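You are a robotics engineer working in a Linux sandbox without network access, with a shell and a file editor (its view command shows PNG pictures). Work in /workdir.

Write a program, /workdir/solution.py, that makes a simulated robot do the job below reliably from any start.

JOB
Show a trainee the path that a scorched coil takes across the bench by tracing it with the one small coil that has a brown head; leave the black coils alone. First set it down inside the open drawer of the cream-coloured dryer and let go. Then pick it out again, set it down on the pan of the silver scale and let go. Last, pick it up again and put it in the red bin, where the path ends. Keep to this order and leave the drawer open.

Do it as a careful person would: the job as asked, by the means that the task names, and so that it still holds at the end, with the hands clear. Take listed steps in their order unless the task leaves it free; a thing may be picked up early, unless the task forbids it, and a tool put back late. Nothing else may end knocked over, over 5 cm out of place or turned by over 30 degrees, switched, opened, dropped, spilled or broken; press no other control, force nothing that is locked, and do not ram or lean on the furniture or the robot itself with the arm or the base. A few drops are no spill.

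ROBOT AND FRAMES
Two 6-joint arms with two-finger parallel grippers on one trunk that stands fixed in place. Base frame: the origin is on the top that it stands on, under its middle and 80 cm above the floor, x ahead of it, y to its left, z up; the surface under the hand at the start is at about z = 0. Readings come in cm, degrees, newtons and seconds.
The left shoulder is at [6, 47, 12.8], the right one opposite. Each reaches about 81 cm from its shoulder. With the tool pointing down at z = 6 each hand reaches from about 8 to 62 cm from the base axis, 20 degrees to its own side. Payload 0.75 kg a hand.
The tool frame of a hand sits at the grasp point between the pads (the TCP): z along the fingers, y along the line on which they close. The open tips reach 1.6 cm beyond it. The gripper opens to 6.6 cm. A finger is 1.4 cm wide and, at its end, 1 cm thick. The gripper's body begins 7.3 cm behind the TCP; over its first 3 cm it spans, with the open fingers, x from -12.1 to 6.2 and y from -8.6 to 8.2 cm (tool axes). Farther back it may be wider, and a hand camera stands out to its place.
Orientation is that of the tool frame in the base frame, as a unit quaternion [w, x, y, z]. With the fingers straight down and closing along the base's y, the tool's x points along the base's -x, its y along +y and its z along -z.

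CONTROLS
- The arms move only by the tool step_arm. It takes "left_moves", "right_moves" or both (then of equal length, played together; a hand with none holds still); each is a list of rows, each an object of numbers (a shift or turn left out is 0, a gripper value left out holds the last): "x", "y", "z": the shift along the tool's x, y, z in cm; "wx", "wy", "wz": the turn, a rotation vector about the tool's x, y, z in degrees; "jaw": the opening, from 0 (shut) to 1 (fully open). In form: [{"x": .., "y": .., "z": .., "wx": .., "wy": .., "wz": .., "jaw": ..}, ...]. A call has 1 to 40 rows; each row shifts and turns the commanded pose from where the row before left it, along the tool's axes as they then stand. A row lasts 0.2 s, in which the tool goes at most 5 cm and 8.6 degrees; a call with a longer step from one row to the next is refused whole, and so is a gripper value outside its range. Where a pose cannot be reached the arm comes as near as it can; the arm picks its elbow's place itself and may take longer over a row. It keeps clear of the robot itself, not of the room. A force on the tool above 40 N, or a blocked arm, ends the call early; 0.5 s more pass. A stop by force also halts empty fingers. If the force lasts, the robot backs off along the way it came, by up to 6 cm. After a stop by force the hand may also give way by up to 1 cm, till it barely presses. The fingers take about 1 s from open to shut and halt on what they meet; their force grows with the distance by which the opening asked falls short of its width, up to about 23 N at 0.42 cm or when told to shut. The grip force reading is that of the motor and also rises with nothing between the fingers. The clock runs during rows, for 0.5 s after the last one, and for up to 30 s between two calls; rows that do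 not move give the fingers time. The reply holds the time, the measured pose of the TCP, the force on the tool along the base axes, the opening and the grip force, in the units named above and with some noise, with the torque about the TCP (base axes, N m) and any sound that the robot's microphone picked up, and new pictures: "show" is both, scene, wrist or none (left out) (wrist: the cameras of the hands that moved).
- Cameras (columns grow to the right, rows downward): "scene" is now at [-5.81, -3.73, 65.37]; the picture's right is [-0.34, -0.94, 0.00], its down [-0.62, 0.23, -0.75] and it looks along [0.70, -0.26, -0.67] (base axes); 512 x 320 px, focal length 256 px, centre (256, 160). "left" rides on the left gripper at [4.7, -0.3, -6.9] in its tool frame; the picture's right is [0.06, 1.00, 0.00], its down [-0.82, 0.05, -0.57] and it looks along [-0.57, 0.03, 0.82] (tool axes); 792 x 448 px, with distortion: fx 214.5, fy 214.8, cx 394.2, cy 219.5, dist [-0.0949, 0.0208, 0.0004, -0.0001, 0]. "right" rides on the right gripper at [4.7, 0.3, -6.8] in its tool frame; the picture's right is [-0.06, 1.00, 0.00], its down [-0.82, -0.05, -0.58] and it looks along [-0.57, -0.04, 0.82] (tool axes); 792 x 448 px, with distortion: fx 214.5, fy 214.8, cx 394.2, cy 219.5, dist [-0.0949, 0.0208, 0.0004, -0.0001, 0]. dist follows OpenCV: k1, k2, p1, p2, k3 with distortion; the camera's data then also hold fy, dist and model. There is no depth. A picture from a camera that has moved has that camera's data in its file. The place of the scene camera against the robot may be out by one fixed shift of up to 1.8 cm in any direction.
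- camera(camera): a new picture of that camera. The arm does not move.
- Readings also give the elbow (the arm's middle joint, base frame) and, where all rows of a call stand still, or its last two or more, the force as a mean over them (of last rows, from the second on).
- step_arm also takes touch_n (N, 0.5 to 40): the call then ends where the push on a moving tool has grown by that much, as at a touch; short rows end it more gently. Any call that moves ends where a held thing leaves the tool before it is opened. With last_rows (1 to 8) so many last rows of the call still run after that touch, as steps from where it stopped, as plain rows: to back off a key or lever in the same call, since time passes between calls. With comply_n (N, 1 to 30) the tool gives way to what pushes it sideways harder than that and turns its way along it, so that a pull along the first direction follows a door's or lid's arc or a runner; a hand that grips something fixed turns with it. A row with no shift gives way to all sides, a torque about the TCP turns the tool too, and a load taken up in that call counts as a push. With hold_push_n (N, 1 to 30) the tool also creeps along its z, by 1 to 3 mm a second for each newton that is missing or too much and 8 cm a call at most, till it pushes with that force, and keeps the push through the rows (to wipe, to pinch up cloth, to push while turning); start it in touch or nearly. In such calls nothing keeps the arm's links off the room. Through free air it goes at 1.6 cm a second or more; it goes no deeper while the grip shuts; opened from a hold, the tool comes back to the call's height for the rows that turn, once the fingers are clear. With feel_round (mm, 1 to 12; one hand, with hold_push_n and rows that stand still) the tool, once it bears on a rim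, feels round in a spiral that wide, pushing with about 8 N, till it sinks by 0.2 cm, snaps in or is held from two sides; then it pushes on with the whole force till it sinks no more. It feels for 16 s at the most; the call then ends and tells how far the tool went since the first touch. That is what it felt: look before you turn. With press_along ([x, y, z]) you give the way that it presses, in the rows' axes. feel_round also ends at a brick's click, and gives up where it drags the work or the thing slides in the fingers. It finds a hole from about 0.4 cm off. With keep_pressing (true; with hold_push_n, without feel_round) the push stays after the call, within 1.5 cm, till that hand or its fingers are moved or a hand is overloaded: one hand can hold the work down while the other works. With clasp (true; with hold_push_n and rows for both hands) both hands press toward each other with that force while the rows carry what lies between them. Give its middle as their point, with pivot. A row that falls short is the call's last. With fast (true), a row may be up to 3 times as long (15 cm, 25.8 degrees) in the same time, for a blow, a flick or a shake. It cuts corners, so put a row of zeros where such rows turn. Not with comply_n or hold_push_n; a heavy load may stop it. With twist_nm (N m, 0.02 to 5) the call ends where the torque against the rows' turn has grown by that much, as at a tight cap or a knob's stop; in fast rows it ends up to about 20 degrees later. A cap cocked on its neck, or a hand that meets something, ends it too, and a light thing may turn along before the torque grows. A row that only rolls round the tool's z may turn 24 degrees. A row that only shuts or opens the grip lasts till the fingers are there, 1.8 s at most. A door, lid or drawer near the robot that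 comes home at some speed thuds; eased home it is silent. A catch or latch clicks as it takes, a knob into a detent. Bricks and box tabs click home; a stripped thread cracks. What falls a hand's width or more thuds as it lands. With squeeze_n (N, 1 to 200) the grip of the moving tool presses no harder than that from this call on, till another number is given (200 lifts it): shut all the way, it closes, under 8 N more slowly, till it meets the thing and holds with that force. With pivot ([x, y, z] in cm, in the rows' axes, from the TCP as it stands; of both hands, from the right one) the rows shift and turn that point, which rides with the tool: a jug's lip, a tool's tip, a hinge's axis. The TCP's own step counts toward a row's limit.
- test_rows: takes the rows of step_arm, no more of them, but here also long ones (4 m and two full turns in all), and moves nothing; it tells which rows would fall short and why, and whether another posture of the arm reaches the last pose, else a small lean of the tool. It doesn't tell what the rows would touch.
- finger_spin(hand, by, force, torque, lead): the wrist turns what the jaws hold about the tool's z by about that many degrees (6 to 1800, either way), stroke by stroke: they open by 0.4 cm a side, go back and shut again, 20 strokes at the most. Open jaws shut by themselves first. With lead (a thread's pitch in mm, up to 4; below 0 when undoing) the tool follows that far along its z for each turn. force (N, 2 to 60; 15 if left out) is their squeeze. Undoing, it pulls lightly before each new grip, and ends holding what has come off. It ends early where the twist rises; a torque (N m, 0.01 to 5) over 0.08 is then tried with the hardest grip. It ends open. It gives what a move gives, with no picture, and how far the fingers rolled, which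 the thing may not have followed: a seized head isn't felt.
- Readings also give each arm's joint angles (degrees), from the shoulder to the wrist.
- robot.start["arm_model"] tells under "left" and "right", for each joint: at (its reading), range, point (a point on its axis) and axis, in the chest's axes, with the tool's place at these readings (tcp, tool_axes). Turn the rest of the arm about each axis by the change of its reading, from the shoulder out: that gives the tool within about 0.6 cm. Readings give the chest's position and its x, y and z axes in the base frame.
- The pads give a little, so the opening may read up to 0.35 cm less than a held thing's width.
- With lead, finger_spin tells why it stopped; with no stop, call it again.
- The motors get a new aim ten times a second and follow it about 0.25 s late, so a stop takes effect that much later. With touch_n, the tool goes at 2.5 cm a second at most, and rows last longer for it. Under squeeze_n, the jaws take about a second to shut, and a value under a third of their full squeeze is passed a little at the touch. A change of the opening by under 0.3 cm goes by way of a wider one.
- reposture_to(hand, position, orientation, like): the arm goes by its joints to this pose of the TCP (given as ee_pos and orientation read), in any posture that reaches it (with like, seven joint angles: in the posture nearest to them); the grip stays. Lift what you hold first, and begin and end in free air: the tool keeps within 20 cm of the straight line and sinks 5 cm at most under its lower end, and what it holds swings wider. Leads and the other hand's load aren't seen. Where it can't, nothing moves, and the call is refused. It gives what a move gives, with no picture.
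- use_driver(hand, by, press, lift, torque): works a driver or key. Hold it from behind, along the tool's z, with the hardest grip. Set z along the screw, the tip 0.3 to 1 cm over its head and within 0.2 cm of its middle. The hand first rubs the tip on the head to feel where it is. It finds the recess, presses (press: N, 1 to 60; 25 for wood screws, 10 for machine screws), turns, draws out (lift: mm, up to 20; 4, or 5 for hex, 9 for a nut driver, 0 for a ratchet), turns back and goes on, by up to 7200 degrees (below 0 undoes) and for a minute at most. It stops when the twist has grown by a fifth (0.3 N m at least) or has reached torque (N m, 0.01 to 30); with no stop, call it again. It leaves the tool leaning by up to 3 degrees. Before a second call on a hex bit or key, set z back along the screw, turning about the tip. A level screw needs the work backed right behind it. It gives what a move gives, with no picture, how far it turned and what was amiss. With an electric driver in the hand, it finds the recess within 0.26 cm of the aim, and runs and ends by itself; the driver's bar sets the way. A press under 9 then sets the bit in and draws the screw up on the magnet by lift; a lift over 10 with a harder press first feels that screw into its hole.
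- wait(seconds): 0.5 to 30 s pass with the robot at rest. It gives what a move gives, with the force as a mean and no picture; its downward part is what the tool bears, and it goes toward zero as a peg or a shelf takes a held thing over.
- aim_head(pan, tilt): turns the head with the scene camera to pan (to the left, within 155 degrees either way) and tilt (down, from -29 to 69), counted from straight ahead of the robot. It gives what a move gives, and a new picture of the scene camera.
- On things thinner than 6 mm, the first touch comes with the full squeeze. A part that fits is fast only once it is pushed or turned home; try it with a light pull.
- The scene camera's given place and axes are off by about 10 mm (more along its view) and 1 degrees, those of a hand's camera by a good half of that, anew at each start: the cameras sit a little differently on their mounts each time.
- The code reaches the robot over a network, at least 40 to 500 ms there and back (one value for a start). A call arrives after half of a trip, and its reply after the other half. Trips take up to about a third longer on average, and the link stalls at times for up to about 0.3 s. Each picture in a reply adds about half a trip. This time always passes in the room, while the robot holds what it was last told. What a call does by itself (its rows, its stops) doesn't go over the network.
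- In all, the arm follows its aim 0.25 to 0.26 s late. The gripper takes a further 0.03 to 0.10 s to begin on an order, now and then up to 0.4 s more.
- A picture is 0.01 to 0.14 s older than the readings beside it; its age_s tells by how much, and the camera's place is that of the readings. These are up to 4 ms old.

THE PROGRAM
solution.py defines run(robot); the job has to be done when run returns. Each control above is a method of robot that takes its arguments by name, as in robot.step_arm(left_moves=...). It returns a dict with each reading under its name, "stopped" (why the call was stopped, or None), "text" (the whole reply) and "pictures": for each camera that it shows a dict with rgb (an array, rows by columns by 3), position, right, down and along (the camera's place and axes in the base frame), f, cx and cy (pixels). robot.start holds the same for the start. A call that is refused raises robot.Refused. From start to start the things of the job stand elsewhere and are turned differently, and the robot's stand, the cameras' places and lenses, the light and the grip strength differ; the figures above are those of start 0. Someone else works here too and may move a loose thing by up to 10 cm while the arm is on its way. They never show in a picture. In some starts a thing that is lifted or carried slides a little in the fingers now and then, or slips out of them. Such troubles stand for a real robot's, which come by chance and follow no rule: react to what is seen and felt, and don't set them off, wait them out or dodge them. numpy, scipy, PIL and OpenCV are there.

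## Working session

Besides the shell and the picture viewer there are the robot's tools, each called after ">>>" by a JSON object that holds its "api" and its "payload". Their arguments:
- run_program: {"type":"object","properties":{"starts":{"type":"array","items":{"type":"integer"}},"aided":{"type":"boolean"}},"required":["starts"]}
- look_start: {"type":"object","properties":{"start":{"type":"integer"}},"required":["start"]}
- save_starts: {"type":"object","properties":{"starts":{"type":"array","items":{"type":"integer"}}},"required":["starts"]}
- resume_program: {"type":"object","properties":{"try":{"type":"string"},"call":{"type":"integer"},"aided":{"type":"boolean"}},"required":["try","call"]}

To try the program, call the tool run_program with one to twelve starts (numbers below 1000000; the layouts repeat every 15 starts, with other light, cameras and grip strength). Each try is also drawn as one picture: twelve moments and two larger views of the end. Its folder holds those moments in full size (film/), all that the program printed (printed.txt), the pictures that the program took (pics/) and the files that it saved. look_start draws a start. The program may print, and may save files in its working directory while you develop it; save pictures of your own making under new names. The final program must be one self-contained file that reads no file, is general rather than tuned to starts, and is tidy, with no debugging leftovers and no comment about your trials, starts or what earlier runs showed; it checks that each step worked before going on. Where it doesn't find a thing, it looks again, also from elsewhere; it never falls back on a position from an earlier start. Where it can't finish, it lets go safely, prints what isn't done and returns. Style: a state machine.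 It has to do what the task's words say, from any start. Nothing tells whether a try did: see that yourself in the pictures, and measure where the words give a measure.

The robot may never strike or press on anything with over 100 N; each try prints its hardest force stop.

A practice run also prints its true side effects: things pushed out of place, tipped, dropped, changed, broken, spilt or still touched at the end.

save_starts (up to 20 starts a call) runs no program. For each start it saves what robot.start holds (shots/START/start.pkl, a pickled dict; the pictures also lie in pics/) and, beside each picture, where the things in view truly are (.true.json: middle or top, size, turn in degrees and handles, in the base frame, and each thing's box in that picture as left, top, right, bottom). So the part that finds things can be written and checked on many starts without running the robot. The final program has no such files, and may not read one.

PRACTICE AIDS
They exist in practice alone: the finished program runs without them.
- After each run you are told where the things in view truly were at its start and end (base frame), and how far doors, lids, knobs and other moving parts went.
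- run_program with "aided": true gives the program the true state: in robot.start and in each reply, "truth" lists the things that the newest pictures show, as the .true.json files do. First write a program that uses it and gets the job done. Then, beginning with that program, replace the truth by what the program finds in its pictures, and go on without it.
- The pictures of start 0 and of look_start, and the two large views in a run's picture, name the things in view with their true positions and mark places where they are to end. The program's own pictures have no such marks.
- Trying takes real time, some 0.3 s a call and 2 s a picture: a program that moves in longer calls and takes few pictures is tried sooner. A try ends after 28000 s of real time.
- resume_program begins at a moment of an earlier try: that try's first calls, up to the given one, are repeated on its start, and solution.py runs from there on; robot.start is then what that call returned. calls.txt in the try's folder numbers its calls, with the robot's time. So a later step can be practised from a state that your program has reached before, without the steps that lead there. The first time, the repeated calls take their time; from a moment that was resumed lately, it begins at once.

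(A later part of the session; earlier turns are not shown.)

```bash
cd /workdir && cat dev/p6_job.py; cat dev/hook_faults.py dev/p9_dev.py
```

```text
# ---------------------------------------------------------------- the job

HEAD_AIMS = ((-30, 55), (10, 55), (-65, 62), (-10, 40), (45, 62))
PARK_BEARINGS = (0, -25, 25)
SQUEEZE = 15
SURE_OF_COIL = 0.45
SURE_OF_KNOWN_COIL = 0.37
SURE_OF_HOLD = 0.30
SURE_OF_THING = 0.40
LEADS_PER_SURVEY = 3
LOOKS_PER_COMBING = 7
PARKS_PER_LEG = 4
VISITS_PER_LEG = 10


class Job:
    """The state machine: each state is a method that returns the next state, or None at the end."""

    def __init__(self, robot):
        self.robot = robot
        self.arm = Arm(robot, SIDE)
        self.camera = HandCamera(self.arm)
        self.bench = Bench()
        self.leg = 0              # how many stations are done
        self.coil = None          # where the coil was last seen resting
        self.chosen = None        # how it is meant to lie in the hand
        self.hold = None          # how it lies in the hand while it is held
        self.released = False     # whether it has just been set down on the station
        self.tumbled = False      # whether it may have fallen into an unusual pose
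        self.leads = []           # poses at which to look for it
        self.odds = None          # where else to look for it
        self.vain_looks = []      # tool poses from which it was not seen
        self.misses = []          # tool poses from which a grasp failed
        self.rise = 0.0           # how much too high the station seems to stand, as the hand sags
        self.surveys = 0
        self.visits = Counter()

    def run(self):
        state = self.clear_view
        while state:
            self.visits[self.leg, state] += 1
            if self.visits[self.leg, state] > (PARKS_PER_LEG if state == self.park else VISITS_PER_LEG):
                state = self.give_up
            try:
                state = state()
            except (Halted, self.robot.Refused) as reason:
                print("A move ended early:", reason)
                state = self.recover

    # ------------------------------------------------------------ states

    def clear_view(self):
        """Raise the hands out of the head camera's view of the bench."""
        for arm in (Arm(self.robot, "left"), self.arm):
            if arm.tool.origin[1] < 30:
                start = stance_of(arm.tool, arm.side)
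                raised = np.r_[start[0], min(start[1], 45), PARK[2] + 4, start[3], PARK[4:]]
                arm.travel([start, raised, PARK])
        return self.survey

    def park(self):
        """Move the hand aside for another survey, each time to another side."""
        self.move_to(pose_of(np.r_[PARK_BEARINGS[self.surveys % len(PARK_BEARINGS)], PARK[1:]], SIDE))
        return self.survey

    def survey(self):
        """Find the things on the bench, and leads to the coil, with the head camera."""
        aims = HEAD_AIMS if self.surveys else HEAD_AIMS[:2]
        self.surveys += 1
        views = [View(self.robot.aim_head(pan=pan, tilt=tilt)["pictures"]["scene"]) for pan, tilt in aims]
        for kind in STATIONS + OBSTACLES:
            pose, match = max((search(view, kind) for view in views), key=lambda found: found[1])
            if match > SURE_OF_THING:
                self.bench.poses[kind] = levelled(pose)
        if not all(station in self.bench.poses for station in STATIONS):
            return self.park
        if self.hold:
            return self.carry
        self.leads = search_coil(views, self.bench, self.tumbled)[:LEADS_PER_SURVEY]
        if not self.odds:
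            self.odds = Odds(self.bench, self.leads[0].origin if self.leads else self.arm.tool.origin)
        return self.find_coil

    def find_coil(self):
        """Follow the leads with the hand's camera until it sees the coil."""
        while self.leads:
            lead = resting(self.leads.pop(0), self.bench)
            hold, _ = choose_hold(self.bench, lead, self.station, [])
            if self.look_at(lead, self.arm.tool.axes if self.released else (lead @ hold.coil.inverse()).axes):
                return self.check
        return self.comb

    def comb(self):
        """Look wherever the coil may have gone, at the likeliest places first."""
        self.tumbled = True
        for _ in range(LOOKS_PER_COMBING):
            lead = ORIGIN.moved(self.odds.next_place() - COIL_MIDDLE)
            if self.look_at(lead, self.arm.tool.axes):
                return self.check
        return self.park

    def check(self):
        """Count a station as done if the coil has been set down on it."""
        self.bench.poses.setdefault(CLEARING, levelled(self.coil @ ORIGIN.moved(COIL_MIDDLE)))
        released, self.released = self.released, False
        if (released or self.station is STATIONS[-1]) and self.on_station():
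            print("The coil is in its place at the", self.station.name)
            self.leg, self.misses = self.leg + 1, []
        elif released:
            print("The coil has missed the", self.station.name)
            return self.park
        return self.approach if self.leg < len(STATIONS) else self.finish

    def approach(self):
        """Choose a hold and bring the open fingers down over the coil, steering by sight."""
        planned = self.coil
        self.chosen, cost = choose_hold(self.bench, resting(planned, self.bench), self.station, self.misses)
        if cost >= BARRED:
            print("There is no room for the hand at the coil")
            return self.look_again()
        self.arm.grip(self.chosen.opening)
        self.move_to(self.grasp_pose().moved(HOVER * Z))
        if not self.sight_coil(self.coil):
            return self.look_again()
        for height in (3.8, 2.0):
            if strides(self.coil, planned) > 2.5 or length(self.coil.origin - planned.origin) > 3:
                self.withdraw()
                return self.approach
            self.arm.settle(self.grasp_pose().moved(height * Z), 0.3)
            self.track_coil()
        return self.grasp

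    def grasp(self):
        """Close on the coil, lift it and make sure that it came along."""
        goal = self.grasp_pose()
        if length(goal.origin - self.arm.tool.origin) > 3.5:
            return self.look_again()
        self.arm.settle(goal.moved(1.6 * Z), 0.35)
        self.arm.sink(goal.origin[2])
        self.track_coil()
        hold = self.chosen.pinched(self.arm.tool.inverse() @ self.coil)
        if length(hold.pinch - self.chosen.pinch) > 0.9:
            return self.look_again()
        self.arm.grip(0, squeeze_n=SQUEEZE)
        self.hold = hold
        if abs(self.arm.opening - hold.grip.width) < 0.45:
            self.withdraw()
            if self.holding():
                return self.carry
        self.misses.append(self.arm.tool)
        return self.lost

    def carry(self):
        """Take the coil to where the hand's camera sees the station, and measure both afresh."""
        tried = []
        for _ in range(4):
            before = self.bench.poses[self.station]
            placing, _ = choose_placing(self.bench, self.station, self.hold)
            axes = (before @ placing @ self.hold.coil.inverse()).axes
            x0, x1, *_, top = self.station.boxes[0]
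            point = before.place([(x0 + x1) / 2, 0, top + 1])
            vantage = choose_vantage(self.bench, point, 28, axes, self.balls(), tried)
            if not vantage:
                break
            self.move_to(vantage)
            if not self.sight_hold():
                return self.lost
            if not self.locate_station():
                tried.append(vantage)
            elif length(self.bench.poses[self.station].origin - before.origin) < 5:
                return self.set_down
        return self.park

    def set_down(self):
        """Lower the coil onto the station until it rests there, and let go."""
        placing, cost = choose_placing(self.bench, self.station, self.hold)
        if cost >= BARRED:
            return self.regrip
        planned = self.bench.poses[self.station] @ placing @ self.hold.coil.inverse()
        self.move_to(planned.moved(6 * Z))
        if not self.sight_hold():
            return self.lost
        if not self.locate_station():
            return self.carry
        goal = self.bench.poses[self.station] @ placing @ self.hold.coil.inverse()
        if length(goal.origin - planned.origin) > 3 or strides(goal, planned) > 1.5:
            return self.set_down
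        if not self.lower(goal.moved(self.rise * Z)):
            self.withdraw()
            return self.carry if self.holding() else self.lost
        self.released = True
        self.let_go()
        return self.seek(self.coil.origin, self.coil)

    def regrip(self):
        """The station is out of reach with this hold: put the coil aside to take it anew."""
        print("The hand cannot get to the", self.station.name, "as it holds the coil")
        self.put_aside()
        return self.seek(self.coil.origin, self.coil)

    def lost(self):
        """The coil is not properly in the hand: look for it underneath."""
        print("The coil is not in the hand")
        self.let_go()
        return self.seek(self.arm.tool.origin)

    def recover(self):
        """Go on after a move that ended early."""
        self.arm.rest(4)
        if self.hold and not self.holding():
            return self.lost
        if self.coil and not self.hold:
            return self.look_again()
        self.withdraw()
        return self.carry if self.hold else self.park

    def finish(self):
        with suppress(Halted, self.robot.Refused):
            self.move_to(pose_of(PARK, SIDE))
        print("The path is traced")

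    def give_up(self):
        """Put the coil aside, clear the hand and say what is left."""
        with suppress(Halted, self.robot.Refused):
            if self.hold:
                self.put_aside()
        with suppress(Halted, self.robot.Refused):
            if self.hold:
                self.let_go()
            self.withdraw()
        print("Not done:", ", ".join("the coil to the " + station.name for station in STATIONS[self.leg:]))

    # ------------------------------------------------------------ seeing

    @property
    def station(self):
        return STATIONS[self.leg]

    def seek(self, point, *leads):
        """Begin a search for the coil round a point."""
        self.leads, self.odds, self.vain_looks = list(leads), Odds(self.bench, point), []
        return self.find_coil

    def look_again(self):
        """Give up this try at the coil and look at it from farther off."""
        self.misses.append(self.arm.tool)
        self.withdraw()
        return self.seek(self.coil.origin, self.coil)

    def look_at(self, lead, axes):
        """Bring the hand's camera to a lead, if that is safe; True if it sees the coil near there."""
        vantage = choose_vantage(self.bench, lead.place(COIL_MIDDLE), 23, axes, self.balls(), self.vain_looks)
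        if not vantage:
            return False
        self.move_to(vantage)
        if self.sight_coil(lead):
            return True
        self.vain_looks.append(vantage)
        self.odds.rule_out(self.camera.view, lead.origin)
        return False

    def sight_coil(self, lead):
        """Take a picture; True if it shows the coil resting near a lead."""
        self.camera.look()
        pose, merit = search_coil_near(self.camera.view, self.bench, self.tumbled, lead)
        expected = pose and self.coil and length(pose.origin - self.coil.origin) < 7
        if merit < (SURE_OF_KNOWN_COIL if expected else SURE_OF_COIL):
            return False
        self.coil = pose
        return True

    def track_coil(self):
        """Weigh in another picture of the coil; from close up it may be hidden."""
        before = self.coil
        if self.sight_coil(before) and length(self.coil.origin - before.origin) < 0.8:
            self.coil = self.coil.moved((before.origin - self.coil.origin) / 2)

    def sight_hold(self):
        """Take a picture and follow the coil if it has slid in the fingers; False if it is gone."""
        self.camera.look()
        if not self.holding():
            return False
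        coil, match = search_held(self.camera.view_in_tool_frame(), self.hold)
        change = coil @ self.hold.coil.inverse()
        slid = length(coil.origin - self.hold.coil.origin) > 0.8 or length(rotation_vector(change.axes)) > 4
        if slid and match > SURE_OF_HOLD:
            self.hold = replace(self.hold, coil=coil)
        self.camera.view.cover((self.arm.tool @ self.hold.coil).place(BAR_CORNERS))
        return True

    def locate_station(self):
        """Find the station in the last picture; as it stands level, it shows how the hand is tilted."""
        before = self.bench.poses[self.station]
        pose, _ = search_near(self.camera.view, self.station, before)
        if self.camera.view.support(self.station.outline, pose) < SURE_OF_THING:
            return False
        yaw = wrap(heading(before.axes[:, 0]) - heading(pose.axes[:, 0]))
        unmoved = length(pose.origin - before.origin) < 4 and abs(yaw) < 10
        correction = self.arm.calibrate(swing(pose.axes[:, 2], Z) + yaw * Z, (1.2, 1.2, 2 if unmoved else 1000))
        pivot = self.arm.tool.origin
        pose = Pose(pivot, correction) @ pose.moved(-pivot)
        self.bench.poses[self.station], self.rise = levelled(pose), pose.origin[2]
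        return True

    def on_station(self):
        if length((self.coil.origin - self.bench.poses[self.station].origin) * FLAT) > 15:
            return False
        self.locate_station()
        coil = self.bench.poses[self.station].inverse() @ self.coil
        above_floor = coil.origin[2] + lowest(coil.axes) - self.station.floors[0][5] - self.rise
        return margin(self.station, coil) > -0.5 and abs(above_floor) < 1.5

    def holding(self):
        return self.arm.opening > 0.12

    # ------------------------------------------------------------ handling

    def balls(self):
        return self.hold.balls() if self.hold else hand_balls(self.arm.opening)

    def move_to(self, goal):
        loaded = self.hold is not None
        self.arm.travel(self.bench.route(self.arm.tool, goal, SIDE, self.balls(), loaded), 0.7 if loaded else 1)

    def grasp_pose(self):
        return self.coil @ self.chosen.coil.inverse()

    def withdraw(self):
        """Raise the hand straight up, if it is low."""
        if self.arm.tool.origin[2] < 25:
            self.arm.nudge(6 * Z)

    def lower(self, goal):
        """Lower the hand until the coil rests; False if it does not, or does so too high up."""
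        for height in (3.5, 1.6):
            self.arm.settle(goal.moved(height * Z), 0.35)
        rests = self.arm.sink(goal.origin[2] - 5)
        return rests and self.holding() and self.arm.tool.origin[2] < goal.origin[2] + 1.5

    def put_aside(self):
        """Set the coil down where it was first found."""
        placing, _ = choose_placing(self.bench, CLEARING, self.hold)
        goal = self.bench.poses[CLEARING] @ placing @ self.hold.coil.inverse()
        self.move_to(goal.moved(6 * Z))
        self.lower(goal)
        self.let_go()

    def let_go(self):
        self.coil = self.arm.tool @ self.hold.coil
        opening, self.hold = self.hold.release, None
        self.arm.grip(opening)
        self.withdraw()


def run(robot):
    Job(robot).run()
def _hook(job):
    rng = np.random.default_rng(int(job.robot.start['pictures']['scene']['rgb'].sum()) + SALT)
    drops = {leg: rng.uniform(0.05, 0.98) for leg in rng.choice(3, DROPS, replace=False).tolist()}
    print('HOOK drops', {k: round(v, 2) for k, v in drops.items()})
    def shift(p, yaw):
        a = rng.uniform(0, 6.3); d = rng.uniform(6, 10)
        return p.nudged(np.array([d*np.cos(a), d*np.sin(a), 0, 0, 0, rng.uniform(-yaw, yaw)]))
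    sv = Job.survey
    def survey(self):
        first = self.surveys == 0; r = sv(self)
        if first and SHIFT:
            self.leads = [shift(l, 40) for l in self.leads]
            if self.leads: self.odds = Odds(self.bench, self.leads[0].origin)
            for k in STATIONS[1:]:
                if k in self.bench.poses and rng.random() < 0.7:
                    old = self.bench.poses[k]; self.bench.poses[k] = shift(old, 20)
                    say('HOOK shifted', k.name, self.bench.poses[k].origin - old.origin)
        return r
    Job.survey = survey
    tr, st = Arm.travel, Arm.step; plan = {}
    def travel(self, stances, pace=1.0):
        plan.clear()
        if _SEQ[-1] == 'carry' and job.leg in drops:
            c = pose_of(np.array(stances), SIDE); plan['row'] = int(drops.pop(job.leg) * strides(c[:-1], c[1:]).sum() * 1.57 / pace)
        try: tr(self, stances, pace)
        finally: plan.clear()
    def step(self, rows, **o):
        if 'row' in plan:
            k = plan['row']
            if k < len(rows):
                plan.clear(); rows = [dict(r) for r in rows[:k+2]]; rows[k]['jaw'] = 0.3
                st(self, rows, **o); st(self, [{'jaw': 0}]); self.command = self.reading
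                say('HOOK dropped at', self.tool.origin); raise Halted('hook slip')
            plan['row'] -= len(rows)
        st(self, rows, **o)
    Arm.travel, Arm.step = travel, step


# ---- development wrapper
import pickle, time as _time
np.set_printoptions(precision=1, suppress=True, linewidth=170)
_EV = []
def _f(p):
    return f"{p.origin} yaw {heading(p.axes[:,0]):.0f} tilt {angle_between(p.axes[:,2],Z):.0f}"
def _truth(job):
    for t in job.arm.reply.get('truth', []):
        if t['name'] == 'coil part' and t['centre'][2] < 25 and t['centre'][1] < 30: return f"TRUE {t['centre']} {t['yaw']} {t.get('tilt')}"
    return ''
def _rec(job, what, **kw):
    r = job.arm.reply
    _EV.append(dict(what=what, reply=r, offsets=job.arm.offsets.copy(), mount=(job.camera.mount.origin, job.camera.mount.axes),
        bench={k.name: (p.origin, p.axes) for k, p in job.bench.poses.items()}, **kw))
_LOG = []
def say(*a):
    _LOG.append(' '.join(str(x) for x in a))
def _wrap():
    for name in 'clear_view park survey find_coil comb check approach grasp carry set_down regrip lost recover finish give_up'.split():
        def make(f, name):
            def g(self):
                say(f"== {name} leg {self.leg} t {self.arm.reply['time']} call {_N[0]} stance {stance_of(self.arm.tool,SIDE)} op {self.arm.opening} {_truth(self)}")
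                _SEQ.append(name); _JOB[:] = [self]
                return f(self)
            g.__name__ = name
            return g
        setattr(Job, name, make(getattr(Job, name), name))
    G = globals()
    def spy(name, show):
        f = G[name]
        def g(*a, **k):
            r = f(*a, **k); show(r, *a, **k); return r
        G[name] = g
    def coil(r, view, bench, tumbled, lead):
        say(f'  search_coil #{len(_EV)} {r[1]:.2f}', _f(r[0]) if r[0] else '', r[0].place(COIL_MIDDLE+[0,0,.7]) if r[0] else '', 'T' * tumbled, _truth(_JOB[0]))
        _rec(_JOB[0], 'coil', known=(lead.origin, lead.axes), fits=[(r[0].origin, r[0].axes, r[1])] if r[0] else [])
    spy('search_coil_near', coil)
    spy('search_coil', lambda r, *a: say('  leads', [_f(p) for p in r]))
    spy('search', lambda r, view, kind: say('  search', kind.name, f"{r[1]:.2f}", r[0] and _f(r[0])))
    spy('choose_vantage', lambda r, b, p, *a: say('  vantage', r and stance_of(r, SIDE), 'on', p))
    def hold(r, bench, coil, station, misses):
        p, c = choose_placing(bench, station, r[0])
        say('  hold', r[0].grip.width, f"{r[0].opening:.1f} cost {r[1]:.1f}", stance_of(coil @ r[0].coil.inverse(), SIDE), f"-> {c:.1f} tilt {angle_between(p.axes[:,2],Z):.0f}", stance_of(bench.poses[station] @ p @ r[0].coil.inverse(), SIDE))
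    spy('choose_hold', hold)
    def near(r, view, kind, before):
        job = _JOB[0]
        say(f"  locate #{len(_EV)} {kind.name} {r[1]:.2f} sup {view.support(kind.outline,r[0]):.2f} {_f(r[0])} lean {swing(r[0].axes[:,2],Z)} was {_f(before)} offsets {job.arm.offsets}")
        _rec(job, 'locate', station=kind.name, fit=(r[0].origin, r[0].axes, r[1]))
    spy('search_near', near)
    def held(p, view, hold):
        job = _JOB[0]; b = hold.coil
        say(f"  held #{len(_EV)} {p[1]:.2f} {p[0].origin} was {b.origin} turn {rotation_vector(p[0].axes @ b.axes.T)} now {_f(job.arm.tool @ p[0])} old {_f(job.arm.tool @ b)}", _truth(job))
        _rec(job, 'held', known=(b.origin, b.axes), fit=(p[0].origin, p[0].axes, p[1]))
    spy('search_held', held)
    st = Arm.step
    def step(self, rows, **o):
        c = self.command; _N[0] += 1
        try: st(self, rows, **o)
        finally: say(f"      step n={len(rows)} t {self.reply['time']} at {np.round(self.reading.origin,2).tolist()} err {np.round(self.reading.origin-c.origin,2).tolist()} rot {rotation_vector(self.reading.axes@c.axes.T)} F {self.reply[self.side+'_contact_force']} op {self.opening}", self.reply['stopped'] or '', [(k, v) for k, v in self.reply.items() if 'sound' in k or 'heard' in k or 'reach' in k or k not in _KEYS and _KEYS.add(k) is None and _N[0] > 8] or '')
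    Arm.step = step
_SEQ, _JOB, _N, _KEYS = [], [], [0], set()
_wrap()
def _hook(job): pass
#HOOK
def run(robot):
    t0 = _time.time(); job = Job(robot); heads = []
    aim = robot.aim_head
    class Proxy:
        def __getattr__(s, k): return getattr(robot, k)
        def aim_head(s, **k):
            _N[0] += 1; r = aim(**k); heads.append(r); return r
    job.robot = Proxy(); _hook(job)
    try: job.run()
    finally:
        print(' '.join(s[:4] for s in _SEQ), f"| {job.arm.reply['time']} s, real {_time.time()-t0:.0f}")
        open('trace.txt', 'w').write('\n'.join(_LOG))
        pickle.dump(dict(start=robot.start, heads=heads, events=_EV), open('log.pkl', 'wb'))
```

```bash
cd /workdir && ls runs | grep 014; grep -v "step n=\|^  search [dsrgp]" runs/014_start128/trace.txt | cut -c1-260
```

```text
014_start120
014_start123
014_start124
014_start128
014_start129
014_start131
014_start132
014_start133
== clear_view leg 0 t 0.0 call 0 stance [ 20.2  23.6  31.2 -20.2  -0.1   0.4] op 6.62 TRUE [10.2, -22.1, 3.4] 83.0 0
== survey leg 0 t 5.2 call 2 stance [  0.3  34.5  42.1  -0.4   0.2 -45.1] op 6.62 TRUE [10.2, -22.1, 3.4] 83.0 0
  leads ['[  9.1 -19.9   5.3] yaw 84 tilt 1']
HOOK shifted scale [-0.7  9.   0. ]
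HOOK shifted red bin [2.5 5.6 0. ]
== find_coil leg 0 t 5.2 call 4 stance [  0.3  34.5  42.1  -0.4   0.2 -45.1] op 6.62 TRUE [10.2, -22.1, 3.4] 83.0 0
  hold 0.6 3.8 cost 0.5 [100.1  21.    6.5  52.7  15.9 -12.1] -> 0.0 tilt 0 [ -5.   28.4   9.5   5.7   2.  -19.9]
  vantage [ 97.   16.   18.1  35.8  11.7 -16.2] on [  1.2 -28.    2.6]
  search_coil #0 0.47 [ 11.3 -19.2   5.2] yaw 89 tilt 2 [ 11.3 -21.2   3.2]  TRUE [10.2, -22.1, 3.4] 83.0 0
== check leg 0 t 35.5 call 6 stance [ 96.   16.1  17.9  36.5  11.2 -15.8] op 6.62 TRUE [10.2, -22.1, 3.4] 83.0 0
== approach leg 0 t 35.5 call 6 stance [ 96.   16.1  17.9  36.5  11.2 -15.8] op 6.62 TRUE [10.2, -22.1, 3.4] 83.0 0
  hold 0.6 3.8 cost 1.1 [ 79.7  28.3   6.5 -81.1 -14.8  -2.3] -> 0.1 tilt 0 [  2.9  28.3   9.5  -2.2  -0.6 -15. ]
  search_coil #1 0.52 [ 11.6 -19.8   5.5] yaw 87 tilt 2 [ 11.6 -21.7   3.5]  TRUE [10.2, -22.1, 3.4] 83.0 0
  search_coil #2 0.52 [ 11.3 -19.8   5.6] yaw 87 tilt 3 [ 11.3 -21.7   3.6]  TRUE [10.2, -22.1, 3.4] 83.0 0
  search_coil #3 0.51 [ 11.2 -19.7   5.5] yaw 88 tilt 3 [ 11.2 -21.7   3.6]  TRUE [10.2, -22.1, 3.4] 83.0 0
== grasp leg 0 t 58.9 call 14 stance [ 79.3  27.7   8.8 -82.2 -17.3  -2.1] op 3.81 TRUE [10.2, -22.1, 3.4] 83.0 0
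  search_coil #4 0.54 [ 11.  -19.6   5.7] yaw 87 tilt 3 [ 11.  -21.6   3.7]  TRUE [10.2, -22.1, 3.4] 83.0 0
== carry leg 0 t 84.3 call 26 stance [ 79.3  27.4  11.4 -80.8 -18.    0.6] op 0.6 TRUE [10.1, -22.7, 8.3] 83.0 3
  vantage [ -1.4  23.8  24.4   2.1   0.5 -14.5] on [ 34.5 -47.5   4. ]
HOOK dropped at [ 10.  -25.2  23.2]
== recover leg 0 t 88.7 call 28 stance [ 79.6  22.1  23.2 -80.5 -18.9   1.6] op 0.02 TRUE [8.7, -31.6, 2.1] -92.0 94
== lost leg 0 t 90.3 call 29 stance [ 79.6  22.2  23.3 -80.6 -18.9   1.7] op 0.02 TRUE [8.7, -31.6, 2.1] -92.0 94
== find_coil leg 0 t 94.9 call 31 stance [ 79.   22.   29.6 -80.4 -18.5   0.6] op 3.21 TRUE [8.7, -31.6, 2.1] -92.0 94
== comb leg 0 t 94.9 call 31 stance [ 79.   22.   29.6 -80.4 -18.5   0.6] op 3.21 TRUE [8.7, -31.6, 2.1] -92.0 94
  vantage [ 89.6  21.8  17.  -71.  -18.3  -2.4] on [ 10.  -25.    1.5]
  search_coil #5 0.53 [ 10.7 -32.9   4.4] yaw 173 tilt 89 [ 11.8 -31.1   2.7] T TRUE [8.7, -31.6, 2.1] -92.0 94
== check leg 0 t 99.0 call 33 stance [ 89.3  22.1  17.4 -71.2 -18.7  -2.5] op 3.21 TRUE [8.7, -31.6, 2.1] -92.0 94
== approach leg 0 t 99.0 call 33 stance [ 89.3  22.1  17.4 -71.2 -18.7  -2.5] op 3.21 TRUE [8.7, -31.6, 2.1] -92.0 94
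  hold 1.8 5.0 cost 4.9 [ 73.2  14.7   4.9  12.9 -23.3 -10.2] -> 11.6 tilt 20 [  7.1  30.    9.9 110.7 -60.4 -20.8]
  search_coil #6 0.43 [  9.9 -32.1   2.9] yaw -107 tilt 117 [  9.7 -29.4   2.1] T TRUE [8.7, -31.6, 2.1] -92.0 94
== approach leg 0 t 124.4 call 39 stance [ 72.6  14.9  17.7  13.  -23.5 -10.6] op 5.0 TRUE [8.7, -31.6, 2.1] -92.0 94
  hold 1.8 5.0 cost 6.0 [ 77.   15.4   3.7  19.3 -26.8   0.5] -> 15.7 tilt 145 [  2.8  27.8   5.2 -35.4 -17.6  -8.7]
  search_coil #7 0.45 [  9.8 -32.4   3. ] yaw -111 tilt 114 [  9.9 -29.7   2. ] T TRUE [8.7, -31.6, 2.1] -92.0 94
  search_coil #8 0.41 [  9.6 -32.5   3. ] yaw -108 tilt 125 [  9.7 -29.7   2.6] T TRUE [8.7, -31.6, 2.1] -92.0 94
  search_coil #9 0.52 [  9.3 -32.2   3.9] yaw -107 tilt 96 [  9.2 -30.1   2.1] T TRUE [8.7, -31.6, 2.1] -92.0 94
== grasp leg 0 t 155.7 call 50 stance [ 77.3  15.    5.8  11.9 -24.2  -3.9] op 5.0 TRUE [8.7, -31.6, 2.1] -92.0 94
  search_coil #10 0.56 [  9.5 -32.8   3.6] yaw -137 tilt 104 [  9.9 -30.4   2.3] T TRUE [8.7, -31.6, 2.1] -92.0 94
== carry leg 0 t 194.2 call 63 stance [ 78.2  15.2  10.1  14.7 -20.   28.9] op 1.64 TRUE [8.7, -32.0, 7.5] -135.0 93
  vantage [ -1.7  20.1  23.1   2.5   1.1 -25.2] on [ 34.5 -47.5   4. ]
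  held #11 0.43 [0.7 0.1 1.2] was [ 0.3 -0.   1.4] turn [  1.7 -10.6   1.7] now [ 26.1 -47.5  21. ] yaw 178 tilt 169 old [ 26.5 -47.5  21. ] yaw -179 tilt 158 TRUE [28.7, -47.1, 21.6] -171.0 148
  locate #12 dryer's drawer 0.39 sup 0.44 [ 35.3 -50.8   0.2] yaw 3 tilt 3 lean [ 2.8 -0.5  0. ] was [ 34.5 -47.5   0. ] yaw 1 tilt 0 offsets [0. 0. 0. 0. 0.]
== set_down leg 0 t 202.6 call 65 stance [ -1.6  20.2  22.4  -0.6   4.2 -23.7] op 1.63 TRUE [28.7, -47.1, 21.6] -171.0 148
  held #13 0.52 [0.4 0.  1.6] was [0.7 0.1 1.2] turn [-1.5 10.8  1.1] now [ 33.7 -47.3   9.7] yaw 121 tilt 132 old [ 33.6 -47.1  10.1] yaw 121 tilt 143 TRUE [34.9, -48.8, 9.5] 136.0 122
  locate #14 dryer's drawer 0.36 sup 0.48 [ 35.3 -49.9   0. ] yaw 0 tilt 4 lean [ 1.9  3.4 -0. ] was [ 35.4 -50.1   0. ] yaw 1 tilt 0 offsets [-0.6 -0.1  1.9 -0.2  1.3]
== find_coil leg 0 t 249.0 call 83 stance [ -0.3  26.9  10.7 -55.9  -8.5  -4. ] op 4.41 TRUE [33.8, -49.9, 3.7] 149.0 84
  hold 0.7 3.9 cost 4.8 [ -7.8  30.3   7.2 -51.8 -19.6 -15.5] -> 14.1 tilt 145 [ -6.6  30.7   7.2 -22.8  -9.7 -23. ]
  vantage [  2.   25.   20.4 -37.9 -16.1 -18.2] on [ 35.1 -49.6   5.3]
  search_coil #15 0.58 [ 33.  -48.1   4.5] yaw 150 tilt 82 [ 33.7 -50.8   4.4] T TRUE [33.8, -49.9, 3.7] 149.0 84
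== check leg 0 t 257.8 call 85 stance [  2.2  25.   19.7 -38.8 -15.3 -16. ] op 4.41 TRUE [33.8, -49.9, 3.7] 149.0 84
  locate #16 dryer's drawer 0.48 sup 0.55 [ 35.  -50.    0.4] yaw 1 tilt 3 lean [ 1.4 -2.4  0. ] was [ 34.9 -49.7  -0. ] yaw 1 tilt 0 offsets [-1.1  0.8  3.   0.7  0.1]
== approach leg 1 t 257.8 call 85 stance [  2.2  25.   19.7 -39.4 -14.8 -17.2] op 4.41 TRUE [33.8, -49.9, 3.7] 149.0 84
  hold 0.6 3.8 cost 2.7 [-1.7 27.2  4.8 61.7 -0.  -0. ] -> 2.7 tilt 84 [50.  47.1  3.6 13.8  0.  -0. ]
  search_coil #17 0.46 [ 33.1 -47.3   4.3] yaw 149 tilt 85 [ 33.8 -50.    4.2] T TRUE [33.8, -49.9, 3.7] 149.0 84
  search_coil #18 0.47 [ 33.4 -47.2   3.9] yaw 149 tilt 87 [ 34.  -49.9   3.9] T TRUE [33.8, -49.9, 3.7] 149.0 84
  search_coil #19 0.47 [ 33.5 -47.1   3.8] yaw 148 tilt 85 [ 34.1 -49.8   3.9] T TRUE [33.8, -49.9, 3.7] 149.0 84
== grasp leg 1 t 295.2 call 94 stance [ 0.4 27.5  7.  57.9 -4.  -1.8] op 3.76 TRUE [33.8, -49.9, 3.7] 149.0 84
  search_coil #20 0.41 [ 33.5 -47.    3.8] yaw 148 tilt 86 [ 34.1 -49.7   3.8] T TRUE [33.8, -49.9, 3.7] 149.0 84
== carry leg 1 t 335.5 call 111 stance [ 0.2 27.1  9.9 58.5 -3.7 -5.6] op 0.56 TRUE [33.3, -50.0, 8.9] 147.0 86
  vantage [ 50.8  38.2  22.9 -17.   -5.1 -16.6] on [ 34.9 -14.2   2.8]
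HOOK dropped at [ 35.4 -30.6  18. ]
== recover leg 1 t 340.6 call 113 stance [ 29.2  33.6  18.   14.9  -3.9 -12.9] op 0.01 TRUE [38.6, -35.2, 2.3] 1.0 90
== lost leg 1 t 342.3 call 114 stance [ 29.2  33.7  18.   14.8  -3.9 -12.9] op 0.01 TRUE [38.6, -35.2, 2.3] 1.0 90
== find_coil leg 1 t 346.9 call 116 stance [ 29.1  33.9  23.3  15.4  -3.5 -11.9] op 3.21 TRUE [38.6, -35.2, 2.3] 1.0 90
== comb leg 1 t 346.9 call 116 stance [ 29.1  33.9  23.3  15.4  -3.5 -11.9] op 3.21 TRUE [38.6, -35.2, 2.3] 1.0 90
  vantage [ 32.9  31.6  17.3  11.7  -4.3 -11.6] on [ 35.  -30.    1.5]
  search_coil #21 0.49 [ 36.8 -35.2   1.7] yaw 174 tilt 128 [ 39.5 -35.1   1.4] T TRUE [38.6, -35.2, 2.3] 1.0 90
== check leg 1 t 350.9 call 118 stance [ 32.4  32.1  16.7  12.   -4.4 -10.9] op 3.21 TRUE [38.6, -35.2, 2.3] 1.0 90
== approach leg 1 t 350.9 call 118 stance [ 32.4  32.1  16.7  12.   -4.4 -10.9] op 3.21 TRUE [38.6, -35.2, 2.3] 1.0 90
  hold 0.6 3.8 cost 11.0 [ 21.8  33.    2.8  93.1 -24.7  24.5] -> 21.9 tilt 140 [50.1 46.6  3.7 -7.2  4.6  8.9]
  search_coil #22 0.54 [ 37.2 -34.9   1.3] yaw 89 tilt 90 [ 39.2 -34.8   3.3] T TRUE [38.6, -35.2, 2.3] 1.0 90
== approach leg 1 t 378.7 call 123 stance [ 21.7  33.1  13.5  93.3 -25.   26.2] op 3.82 TRUE [38.6, -35.2, 2.3] 1.0 90
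  hold 0.7 3.9 cost 13.4 [ 19.6  37.5   4.3 138.6 -26.4 -30. ] -> 7.0 tilt 20 [ 46.1  42.3   4.4 -12.3  18.1 -31.1]
  search_coil #23 0.51 [ 36.8 -34.7   0.4] yaw 91 tilt 90 [ 38.8 -34.5   2.4] T TRUE [38.6, -35.2, 2.3] 1.0 90
  search_coil #24 0.56 [ 36.8 -34.5   0.5] yaw -33 tilt 91 [ 38.8 -34.4   2.5] T TRUE [38.6, -35.2, 2.3] 1.0 90
  search_coil #25 0.46 [ 36.8 -34.4   0.5] yaw -2 tilt 104 [ 38.3 -34.2   2.8] T TRUE [38.6, -35.2, 2.3] 1.0 90
== grasp leg 1 t 408.8 call 131 stance [ 20.2  37.3   6.4 137.  -28.4 -29.9] op 3.9 TRUE [38.6, -35.2, 2.3] 1.0 90
  search_coil #26 0.49 [ 36.9 -34.    0.3] yaw 11 tilt 93 [ 38.8 -34.    2.3] T TRUE [38.6, -35.2, 2.3] 1.0 90
== find_coil leg 1 t 434.3 call 137 stance [ 21.4  35.8  11.7 138.1 -33.5 -40.4] op 3.9 TRUE [38.6, -35.2, 2.3] 1.0 90
  hold 0.7 3.9 cost 5.8 [ 20.3  37.4   4.4 -17.2  -8.9 -28.7] -> 8.8 tilt 20 [ 43.4  44.2   4.4 -99.7  39.4  -6.7]
  vantage [ 25.1  29.5  16.8 -22.  -11.3 -27.8] on [ 39.6 -34.1   2.3]
  search_coil #27 0.56 [ 36.9 -35.3   1.3] yaw 180 tilt 143 [ 39.6 -35.2   1.7] T TRUE [38.6, -35.2, 2.3] 1.0 90
== check leg 1 t 451.4 call 140 stance [ 25.1  29.9  16.4 -22.2 -11.2 -27. ] op 3.9 TRUE [38.6, -35.2, 2.3] 1.0 90
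== approach leg 1 t 451.4 call 140 stance [ 25.1  29.9  16.4 -22.2 -11.2 -27. ] op 3.9 TRUE [38.6, -35.2, 2.3] 1.0 90
  hold 4.6 6.6 cost 10.1 [ 20.1  37.7   4.7 -94.7 -48.5  33.1] -> 5.2 tilt 84 [ 49.9  43.3   3.3 108.6 -38.2 -14. ]
  search_coil #28 0.00   T TRUE [38.6, -35.2, 2.3] 1.0 90
== find_coil leg 1 t 479.9 call 144 stance [ 20.5  38.2  15.4 -93.5 -51.9  37.6] op 6.61 TRUE [38.6, -35.2, 2.3] 1.0 90
  hold 4.6 6.6 cost 10.1 [ 20.1  37.7   4.7 -94.7 -48.5  33.1] -> 5.2 tilt 84 [ 49.9  43.3   3.3 108.6 -38.2 -14. ]
  vantage [ 39.5  37.5  11.6 -74.1 -57.   13.9] on [ 40.  -35.2   2.3]
  search_coil #29 0.00   T TRUE [38.6, -35.2, 2.3] 1.0 90
== comb leg 1 t 495.6 call 148 stance [ 39.3  37.6  11.6 -74.1 -56.6  13.9] op 6.61 TRUE [38.6, -35.2, 2.3] 1.0 90
  vantage [ 18.1  21.9  16.4  23.1 -10.3 -44.4] on [ 37.5 -40.    4.5]
  search_coil #30 0.00   T TRUE [38.6, -35.2, 2.3] 1.0 90
  vantage [  3.8  20.4  18.2  93.6  24.4 -24.1] on [ 32.5 -40.    4.5]
  search_coil #31 0.43 [ 25.4 -45.7   1.5] yaw 2 tilt 89 [ 23.4 -43.7   1.5] T TRUE [38.6, -35.2, 2.3] 1.0 90
  vantage [ 23.9  27.6  15.1 113.2  31.1 -15. ] on [ 32.5 -27.5   1.5]
  search_coil #32 0.36 [ 35.9 -35.2   0.4] yaw 141 tilt 117 [ 34.9 -35.8   3. ] T TRUE [38.6, -35.2, 2.3] 1.0 90
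  vantage [  -1.4   28.1   18.1 -161.8   17.4   29.8] on [ 27.5 -42.5   4.5]
  search_coil #33 0.00   T TRUE [38.6, -35.2, 2.3] 1.0 90
  vantage [ 22.1  39.5  15.7  87.8  -6.7 -25.1] on [ 50.  -32.5   1.5]
  search_coil #34 0.36 [ 37.9 -35.2   6.3] yaw -6 tilt 37 [ 37.4 -34.5   3.6] T TRUE [38.6, -35.2, 2.3] 1.0 90
  vantage [ 61.8  21.3  14.5  24.4 -32.1   6.8] on [ 22.5 -35.    1.5]
  search_coil #35 0.47 [ 37.8 -34.3   0.5] yaw -118 tilt 84 [ 40.  -33.7   2.2] T TRUE [38.6, -35.2, 2.3] 1.0 90
== check leg 1 t 585.8 call 168 stance [ 61.1  21.8  14.2  25.2 -32.7   7. ] op 6.61 TRUE [38.6, -35.2, 2.3] 1.0 90
== approach leg 1 t 585.8 call 168 stance [ 61.1  21.8  14.2  25.2 -32.7   7. ] op 6.61 TRUE [38.6, -35.2, 2.3] 1.0 90
  hold 0.7 3.9 cost 5.9 [ 20.2  38.3   4.4 -13.   -6.7 -29.2] -> 8.8 tilt 20 [ 43.4  44.2   4.4 -99.7  39.4  -6.7]
  search_coil #36 0.41 [ 37.3 -35.1   0.6] yaw -110 tilt 88 [ 39.4 -35.    2.5] T TRUE [38.6, -35.2, 2.3] 1.0 90
== recover leg 1 t 617.2 call 173 stance [ 21.7  39.    9.8 -17.2 -12.5 -29. ] op 3.86 TRUE [38.6, -35.2, 2.3] 1.0 90
== find_coil leg 1 t 621.8 call 175 stance [ 21.5  38.9  14.6 -16.9 -12.  -27.4] op 3.55 TRUE [38.6, -35.2, 2.3] 1.0 90
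  hold 0.7 3.9 cost 13.8 [ 18.9  37.4   4.3 136.1 -27.7 -28.8] -> 7.0 tilt 20 [ 46.1  42.3   4.4 -12.3  18.1 -31.1]
  vantage [ 34.9  29.   13.7 120.1 -34.6 -20.1] on [ 40.  -35.1   2.3]
  search_coil #37 0.54 [ 37.1 -34.6   0.3] yaw -20 tilt 117 [ 38.  -34.1   2.9] T TRUE [38.6, -35.2, 2.3] 1.0 90
== check leg 1 t 639.6 call 179 stance [ 34.7  29.1  14.3 119.5 -34.7 -20.5] op 3.55 TRUE [38.6, -35.2, 2.3] 1.0 90
== approach leg 1 t 639.6 call 179 stance [ 34.7  29.1  14.3 119.5 -34.7 -20.5] op 3.55 TRUE [38.6, -35.2, 2.3] 1.0 90
  hold 0.7 3.9 cost 8.8 [ 21.6  36.1   6.5 -22.9  -5.8 -13.8] -> 10.8 tilt 90 [ 44.6  46.2   6.3 -44.5  15.3   2.6]
  search_coil #38 0.50 [ 37.  -35.4   1. ] yaw 171 tilt 127 [ 39.8 -35.5   0.6] T TRUE [38.6, -35.2, 2.3] 1.0 90
== approach leg 1 t 672.5 call 183 stance [ 21.4  36.   17.7 -22.5  -5.7 -12.4] op 3.95 TRUE [38.6, -35.2, 2.3] 1.0 90
  hold 0.6 3.8 cost 11.4 [ 21.2  33.2   2.8  90.7 -23.7  25.5] -> 16.3 tilt 145 [ 45.3  47.9   3.5 -82.7  24.   -3.3]
  search_coil #39 0.54 [ 37.1 -35.    1. ] yaw 98 tilt 90 [ 39.1 -35.    3. ] T TRUE [38.6, -35.2, 2.3] 1.0 90
== approach leg 1 t 697.1 call 188 stance [ 20.9  33.1  12.8  91.2 -23.9  27.2] op 3.86 TRUE [38.6, -35.2, 2.3] 1.0 90
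  hold 0.7 3.9 cost 15.2 [ 19.3  37.4   4.4 137.8 -23.5 -25.9] -> 7.1 tilt 20 [ 45.3  42.4   4.4   2.3  25.9 -30.1]
  search_coil #40 0.56 [ 36.7 -34.8   0.5] yaw -110 tilt 89 [ 38.7 -34.7   2.4] T TRUE [38.6, -35.2, 2.3] 1.0 90
  search_coil #41 0.54 [ 36.9 -34.7   0.4] yaw -84 tilt 90 [ 38.9 -34.6   2.4] T TRUE [38.6, -35.2, 2.3] 1.0 90
  search_coil #42 0.44 [ 36.7 -34.6   0.3] yaw -14 tilt 92 [ 38.6 -34.4   2.3] T TRUE [38.6, -35.2, 2.3] 1.0 90
== grasp leg 1 t 730.9 call 196 stance [ 20.2  37.2   6.5 136.7 -25.4 -25.2] op 3.86 TRUE [38.6, -35.2, 2.3] 1.0 90
  search_coil #43 0.44 [ 36.6 -34.5  -0.1] yaw -32 tilt 91 [ 38.5 -34.3   1.9] T TRUE [38.6, -35.2, 2.3] 1.0 90
== carry leg 1 t 776.9 call 216 stance [ 20.3  36.7   8.7 141.1 -23.  -27.8] op 0.72 TRUE [38.2, -34.3, 6.6] 134.0 89
  vantage [ 43.7  33.4  20.7  20.   11.2 -30.8] on [ 34.9 -14.2   2.8]
  held #44 0.47 [-6.   0.   0.9] was [-6.   0.   0.7] turn [ 0.8 -1.9  1.6] now [ 32.7 -19.2  22.1] yaw 62 tilt 19 old [ 32.7 -19.3  22.3] yaw 63 tilt 21 TRUE [31.3, -22.2, 21.2] 62.0 20
  locate #45 scale 0.47 sup 0.49 [ 37.5 -19.8  -0.2] yaw -14 tilt 1 lean [ 1.1 -0.3  0. ] was [ 36.7 -14.5   0. ] yaw -11 tilt 0 offsets [-0.1 -0.   2.8  0.7  1.7]
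  vantage [ 36.8  30.6  20.7  23.9  13.3 -30. ] on [ 35.8 -19.2   2.8]
  held #46 0.42 [-6.3 -0.   0.9] was [-6.   0.   0.7] turn [-0.2  2.2 -1.1] now [ 33.6 -23.7  23.1] yaw 61 tilt 23 old [ 33.4 -23.9  23.1] yaw 60 tilt 20 TRUE [31.8, -26.7, 21.9] 59.0 20
  locate #47 scale 0.61 sup 0.59 [ 37.5 -19.8  -0.2] yaw -14 tilt 0 lean [ 0.2  0.4 -0. ] was [ 37.6 -19.7  -0. ] yaw -14 tilt 0 offsets [-0.1 -0.3  3.1  0.6  1.6]
== set_down leg 1 t 791.3 call 220 stance [ 36.6  30.8  20.4  23.5  13.2 -29.5] op 0.72 TRUE [31.8, -26.7, 21.9] 59.0 20
  held #48 0.39 [-6.6  0.   1.1] was [-6.   0.   0.7] turn [-1.7 -2.2  0.4] now [ 39.1 -17.2  12.8] yaw 61 tilt 18 old [ 38.7 -17.9  12.8] yaw 60 tilt 20 TRUE [37.4, -21.0, 11.6] 58.0 20
  locate #49 scale 0.39 sup 0.42 [ 37.3 -19.4  -0.1] yaw -14 tilt 1 lean [ 0.7 -0.3  0. ] was [ 37.4 -19.8  -0. ] yaw -14 tilt 0 offsets [ 0.  -0.2  3.1  0.7  1.8]
== find_coil leg 1 t 826.6 call 238 stance [ 40.2  38.6   8.6  20.1  11.6 -28.7] op 3.27 TRUE [36.7, -21.8, 5.2] 58.0 0
  hold 1.8 5.0 cost 2.7 [ 42.5  44.2   7.9  17.7   4.6 -14.3] -> 0.1 tilt 0 [ 41.6  43.1   8.    4.    2.7 -34.5]
  vantage [ 37.3  35.4  19.4  23.1  13.  -28.1] on [ 37.4 -19.3   5.1]
  search_coil #50 0.49 [ 37.6 -20.    7.2] yaw 61 tilt 1 [ 36.7 -21.6   5.2] T TRUE [36.7, -21.8, 5.2] 58.0 0
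== check leg 1 t 831.8 call 240 stance [ 37.   35.3  18.3  23.   13.  -26.8] op 3.27 TRUE [36.7, -21.8, 5.2] 58.0 0
  locate #51 scale 0.50 sup 0.53 [ 37.5 -19.7  -0.2] yaw -15 tilt 0 lean [ 0.   0.4 -0. ] was [ 37.3 -19.4  -0. ] yaw -14 tilt 0 offsets [ 0.1 -0.6  3.2  0.9  1.8]
== approach leg 2 t 831.8 call 240 stance [ 37.   35.3  18.3  23.   13.1 -26.7] op 3.27 TRUE [36.7, -21.8, 5.2] 58.0 0
  hold 0.6 3.8 cost 1.0 [ 41.   41.5   8.3 -69.6 -23.4  -8.7] -> 1.1 tilt 0 [ 75.8  58.1   6.9  23.3   9.9 -23. ]
  search_coil #52 0.51 [ 38.4 -20.    7.3] yaw 59 tilt 1 [ 37.4 -21.7   5.3] T TRUE [36.7, -21.8, 5.2] 58.0 0
  search_coil #53 0.57 [ 38.4 -20.    7.4] yaw 58 tilt 1 [ 37.4 -21.6   5.4] T TRUE [36.7, -21.8, 5.2] 58.0 0
  search_coil #54 0.61 [ 38.5 -20.    7.4] yaw 58 tilt 2 [ 37.4 -21.6   5.5] T TRUE [36.7, -21.8, 5.2] 58.0 0
== grasp leg 2 t 870.3 call 248 stance [ 40.4  42.2  10.4 -72.2 -24.   -6.9] op 3.82 TRUE [36.7, -21.8, 5.2] 58.0 0
  search_coil #55 0.62 [ 38.5 -19.9   7.5] yaw 58 tilt 2 [ 37.4 -21.5   5.5] T TRUE [36.7, -21.8, 5.2] 58.0 0
== carry leg 2 t 905.2 call 260 stance [ 40.   41.8  12.7 -71.1 -24.3  -4.3] op 0.55 TRUE [36.4, -22.2, 9.6] 57.0 3
  vantage [ 73.2  52.2  20.4   5.9   2.7 -25.9] on [22.7 11.6  1.4]
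  held #56 0.29 [0.2 0.  0.8] was [0.2 0.  1.1] turn [ 1.5 -2.3  0.1] now [21.4  2.7 19.4] yaw 168 tilt 3 old [21.5  2.9 19.1] yaw 168 tilt 1 TRUE [23.3, 1.8, 17.5] 167.0 1
  locate #57 red bin 0.54 sup 0.71 [21.6  4.7 -0. ] yaw -10 tilt 5 lean [ 4.8 -0.1  0. ] was [22.7 11.6  0. ] yaw -21 tilt 0 offsets [ 0.1 -0.6  3.3  1.   1.8]
  vantage [ 70.1  46.1  20.4  19.9   8.9 -24.5] on [21.7  5.   1.4]
  held #58 0.48 [0.3 0.  0.6] was [0.2 0.  1.1] turn [ 0.8 -2.8  0.3] now [22.1 -3.5 18.5] yaw 179 tilt 1 old [22.2 -3.2 18. ] yaw 179 tilt 2 TRUE [24.0, -3.9, 16.5] 178.0 1
  locate #59 red bin 0.65 sup 0.67 [21.5  5.  -0.2] yaw -9 tilt 1 lean [ 1.2 -0.5  0. ] was [21.7  5.   0. ] yaw -10 tilt 0 offsets [ 0.6 -0.8  3.2  0.3  2.3]
== set_down leg 2 t 920.4 call 264 stance [ 69.6  46.4  19.1  19.7   8.2 -23.5] op 0.55 TRUE [24.0, -3.9, 16.5] 178.0 1
  held #60 0.45 [0.4 0.1 0.5] was [0.2 0.  1.1] turn [ 0.1 -3.4  0.2] now [20.3  3.6 12.1] yaw -160 tilt 3 old [20.2  4.1 11.6] yaw -160 tilt 1 TRUE [22.4, 4.0, 10.1] -161.0 1
  locate #61 red bin 0.57 sup 0.66 [21.4  4.9 -0.1] yaw -10 tilt 2 lean [-0.6  1.4  0. ] was [21.5  5.2 -0. ] yaw -9 tilt 0 offsets [ 0.5 -1.   3.2  0.1  2.4]
== find_coil leg 2 t 961.8 call 286 stance [ 75.1  52.3   9.7  34.5  15.1 -18.9] op 3.17 TRUE [21.7, 4.3, 3.8] -161.0 0
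  hold 0.6 3.8 cost 0.3 [ 75.   52.8   6.8  34.2  16.9 -24.8] -> 0.6 tilt 0 [ 75.6  54.5   6.8 -25.4 -12.9 -27.1]
  vantage [ 71.3  49.3  18.1  18.3   9.2 -22.4] on [21.4  5.   3. ]
  search_coil #62 0.58 [19.8  4.3  5.7] yaw -161 tilt 1 [21.6  4.9  3.7] T TRUE [21.7, 4.3, 3.8] -161.0 0
== check leg 2 t 967.5 call 288 stance [ 71.   49.7  16.8  18.7   8.9 -21.1] op 3.17 TRUE [21.7, 4.3, 3.8] -161.0 0
  locate #63 red bin 0.70 sup 0.70 [21.4  5.1 -0.1] yaw -10 tilt 2 lean [-1.3 -1.1  0. ] was [21.4  4.9 -0. ] yaw -10 tilt 0 offsets [ 0.6 -0.9  3.5  0.3  2.5]
== finish leg 3 t 967.5 call 288 stance [ 71.   49.7  16.8  18.9   8.6 -20.9] op 3.17 TRUE [21.7, 4.3, 3.8] -161.0 0
```

```bash
cd /workdir && ls runs/014_start128; cat runs/014_start128/printed.txt | cut -c1-400; grep -n "force\|blocked" runs/014_start128/trace.txt | cut -c1-300
```

```text
calls.txt
film
film.png
log.pkl
pics
printed.txt
solution.py
trace.txt
HOOK drops {0: 0.18, 1: 0.47}
A move ended early: hook slip
The coil is not in the hand
The coil is in its place at the dryer's drawer
A move ended early: hook slip
The coil is not in the hand
A move ended early: stopped in row 5 (right hand): the force on the tool passed its limit at 40 N (the readings are from after the stop); the commanded pose is now the measured one
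The coil is in its place at the scale
The coil is in its place at the red bin
The path is traced
clea surv find chec appr gras carr reco lost find comb chec appr appr gras carr set_ find chec appr gras carr reco lost find comb chec appr appr gras find chec appr find comb chec appr reco find chec appr appr appr gras carr set_ find chec appr gras carr set_ find chec fini | 985.7 s, real 1801
287:      step n=5 t 617.2 at [42.24, -32.56, 9.8] err [1.07, 4.83, 2.84] rot [ 3.4 -5.   6.3] F [-0.3, -1.3, -0.9] op 3.86 stopped in row 5 (right hand): the force on the tool passed its limit at 40 N (the readings are from after the stop); the commanded pose is now the measured one [('stops so far
```

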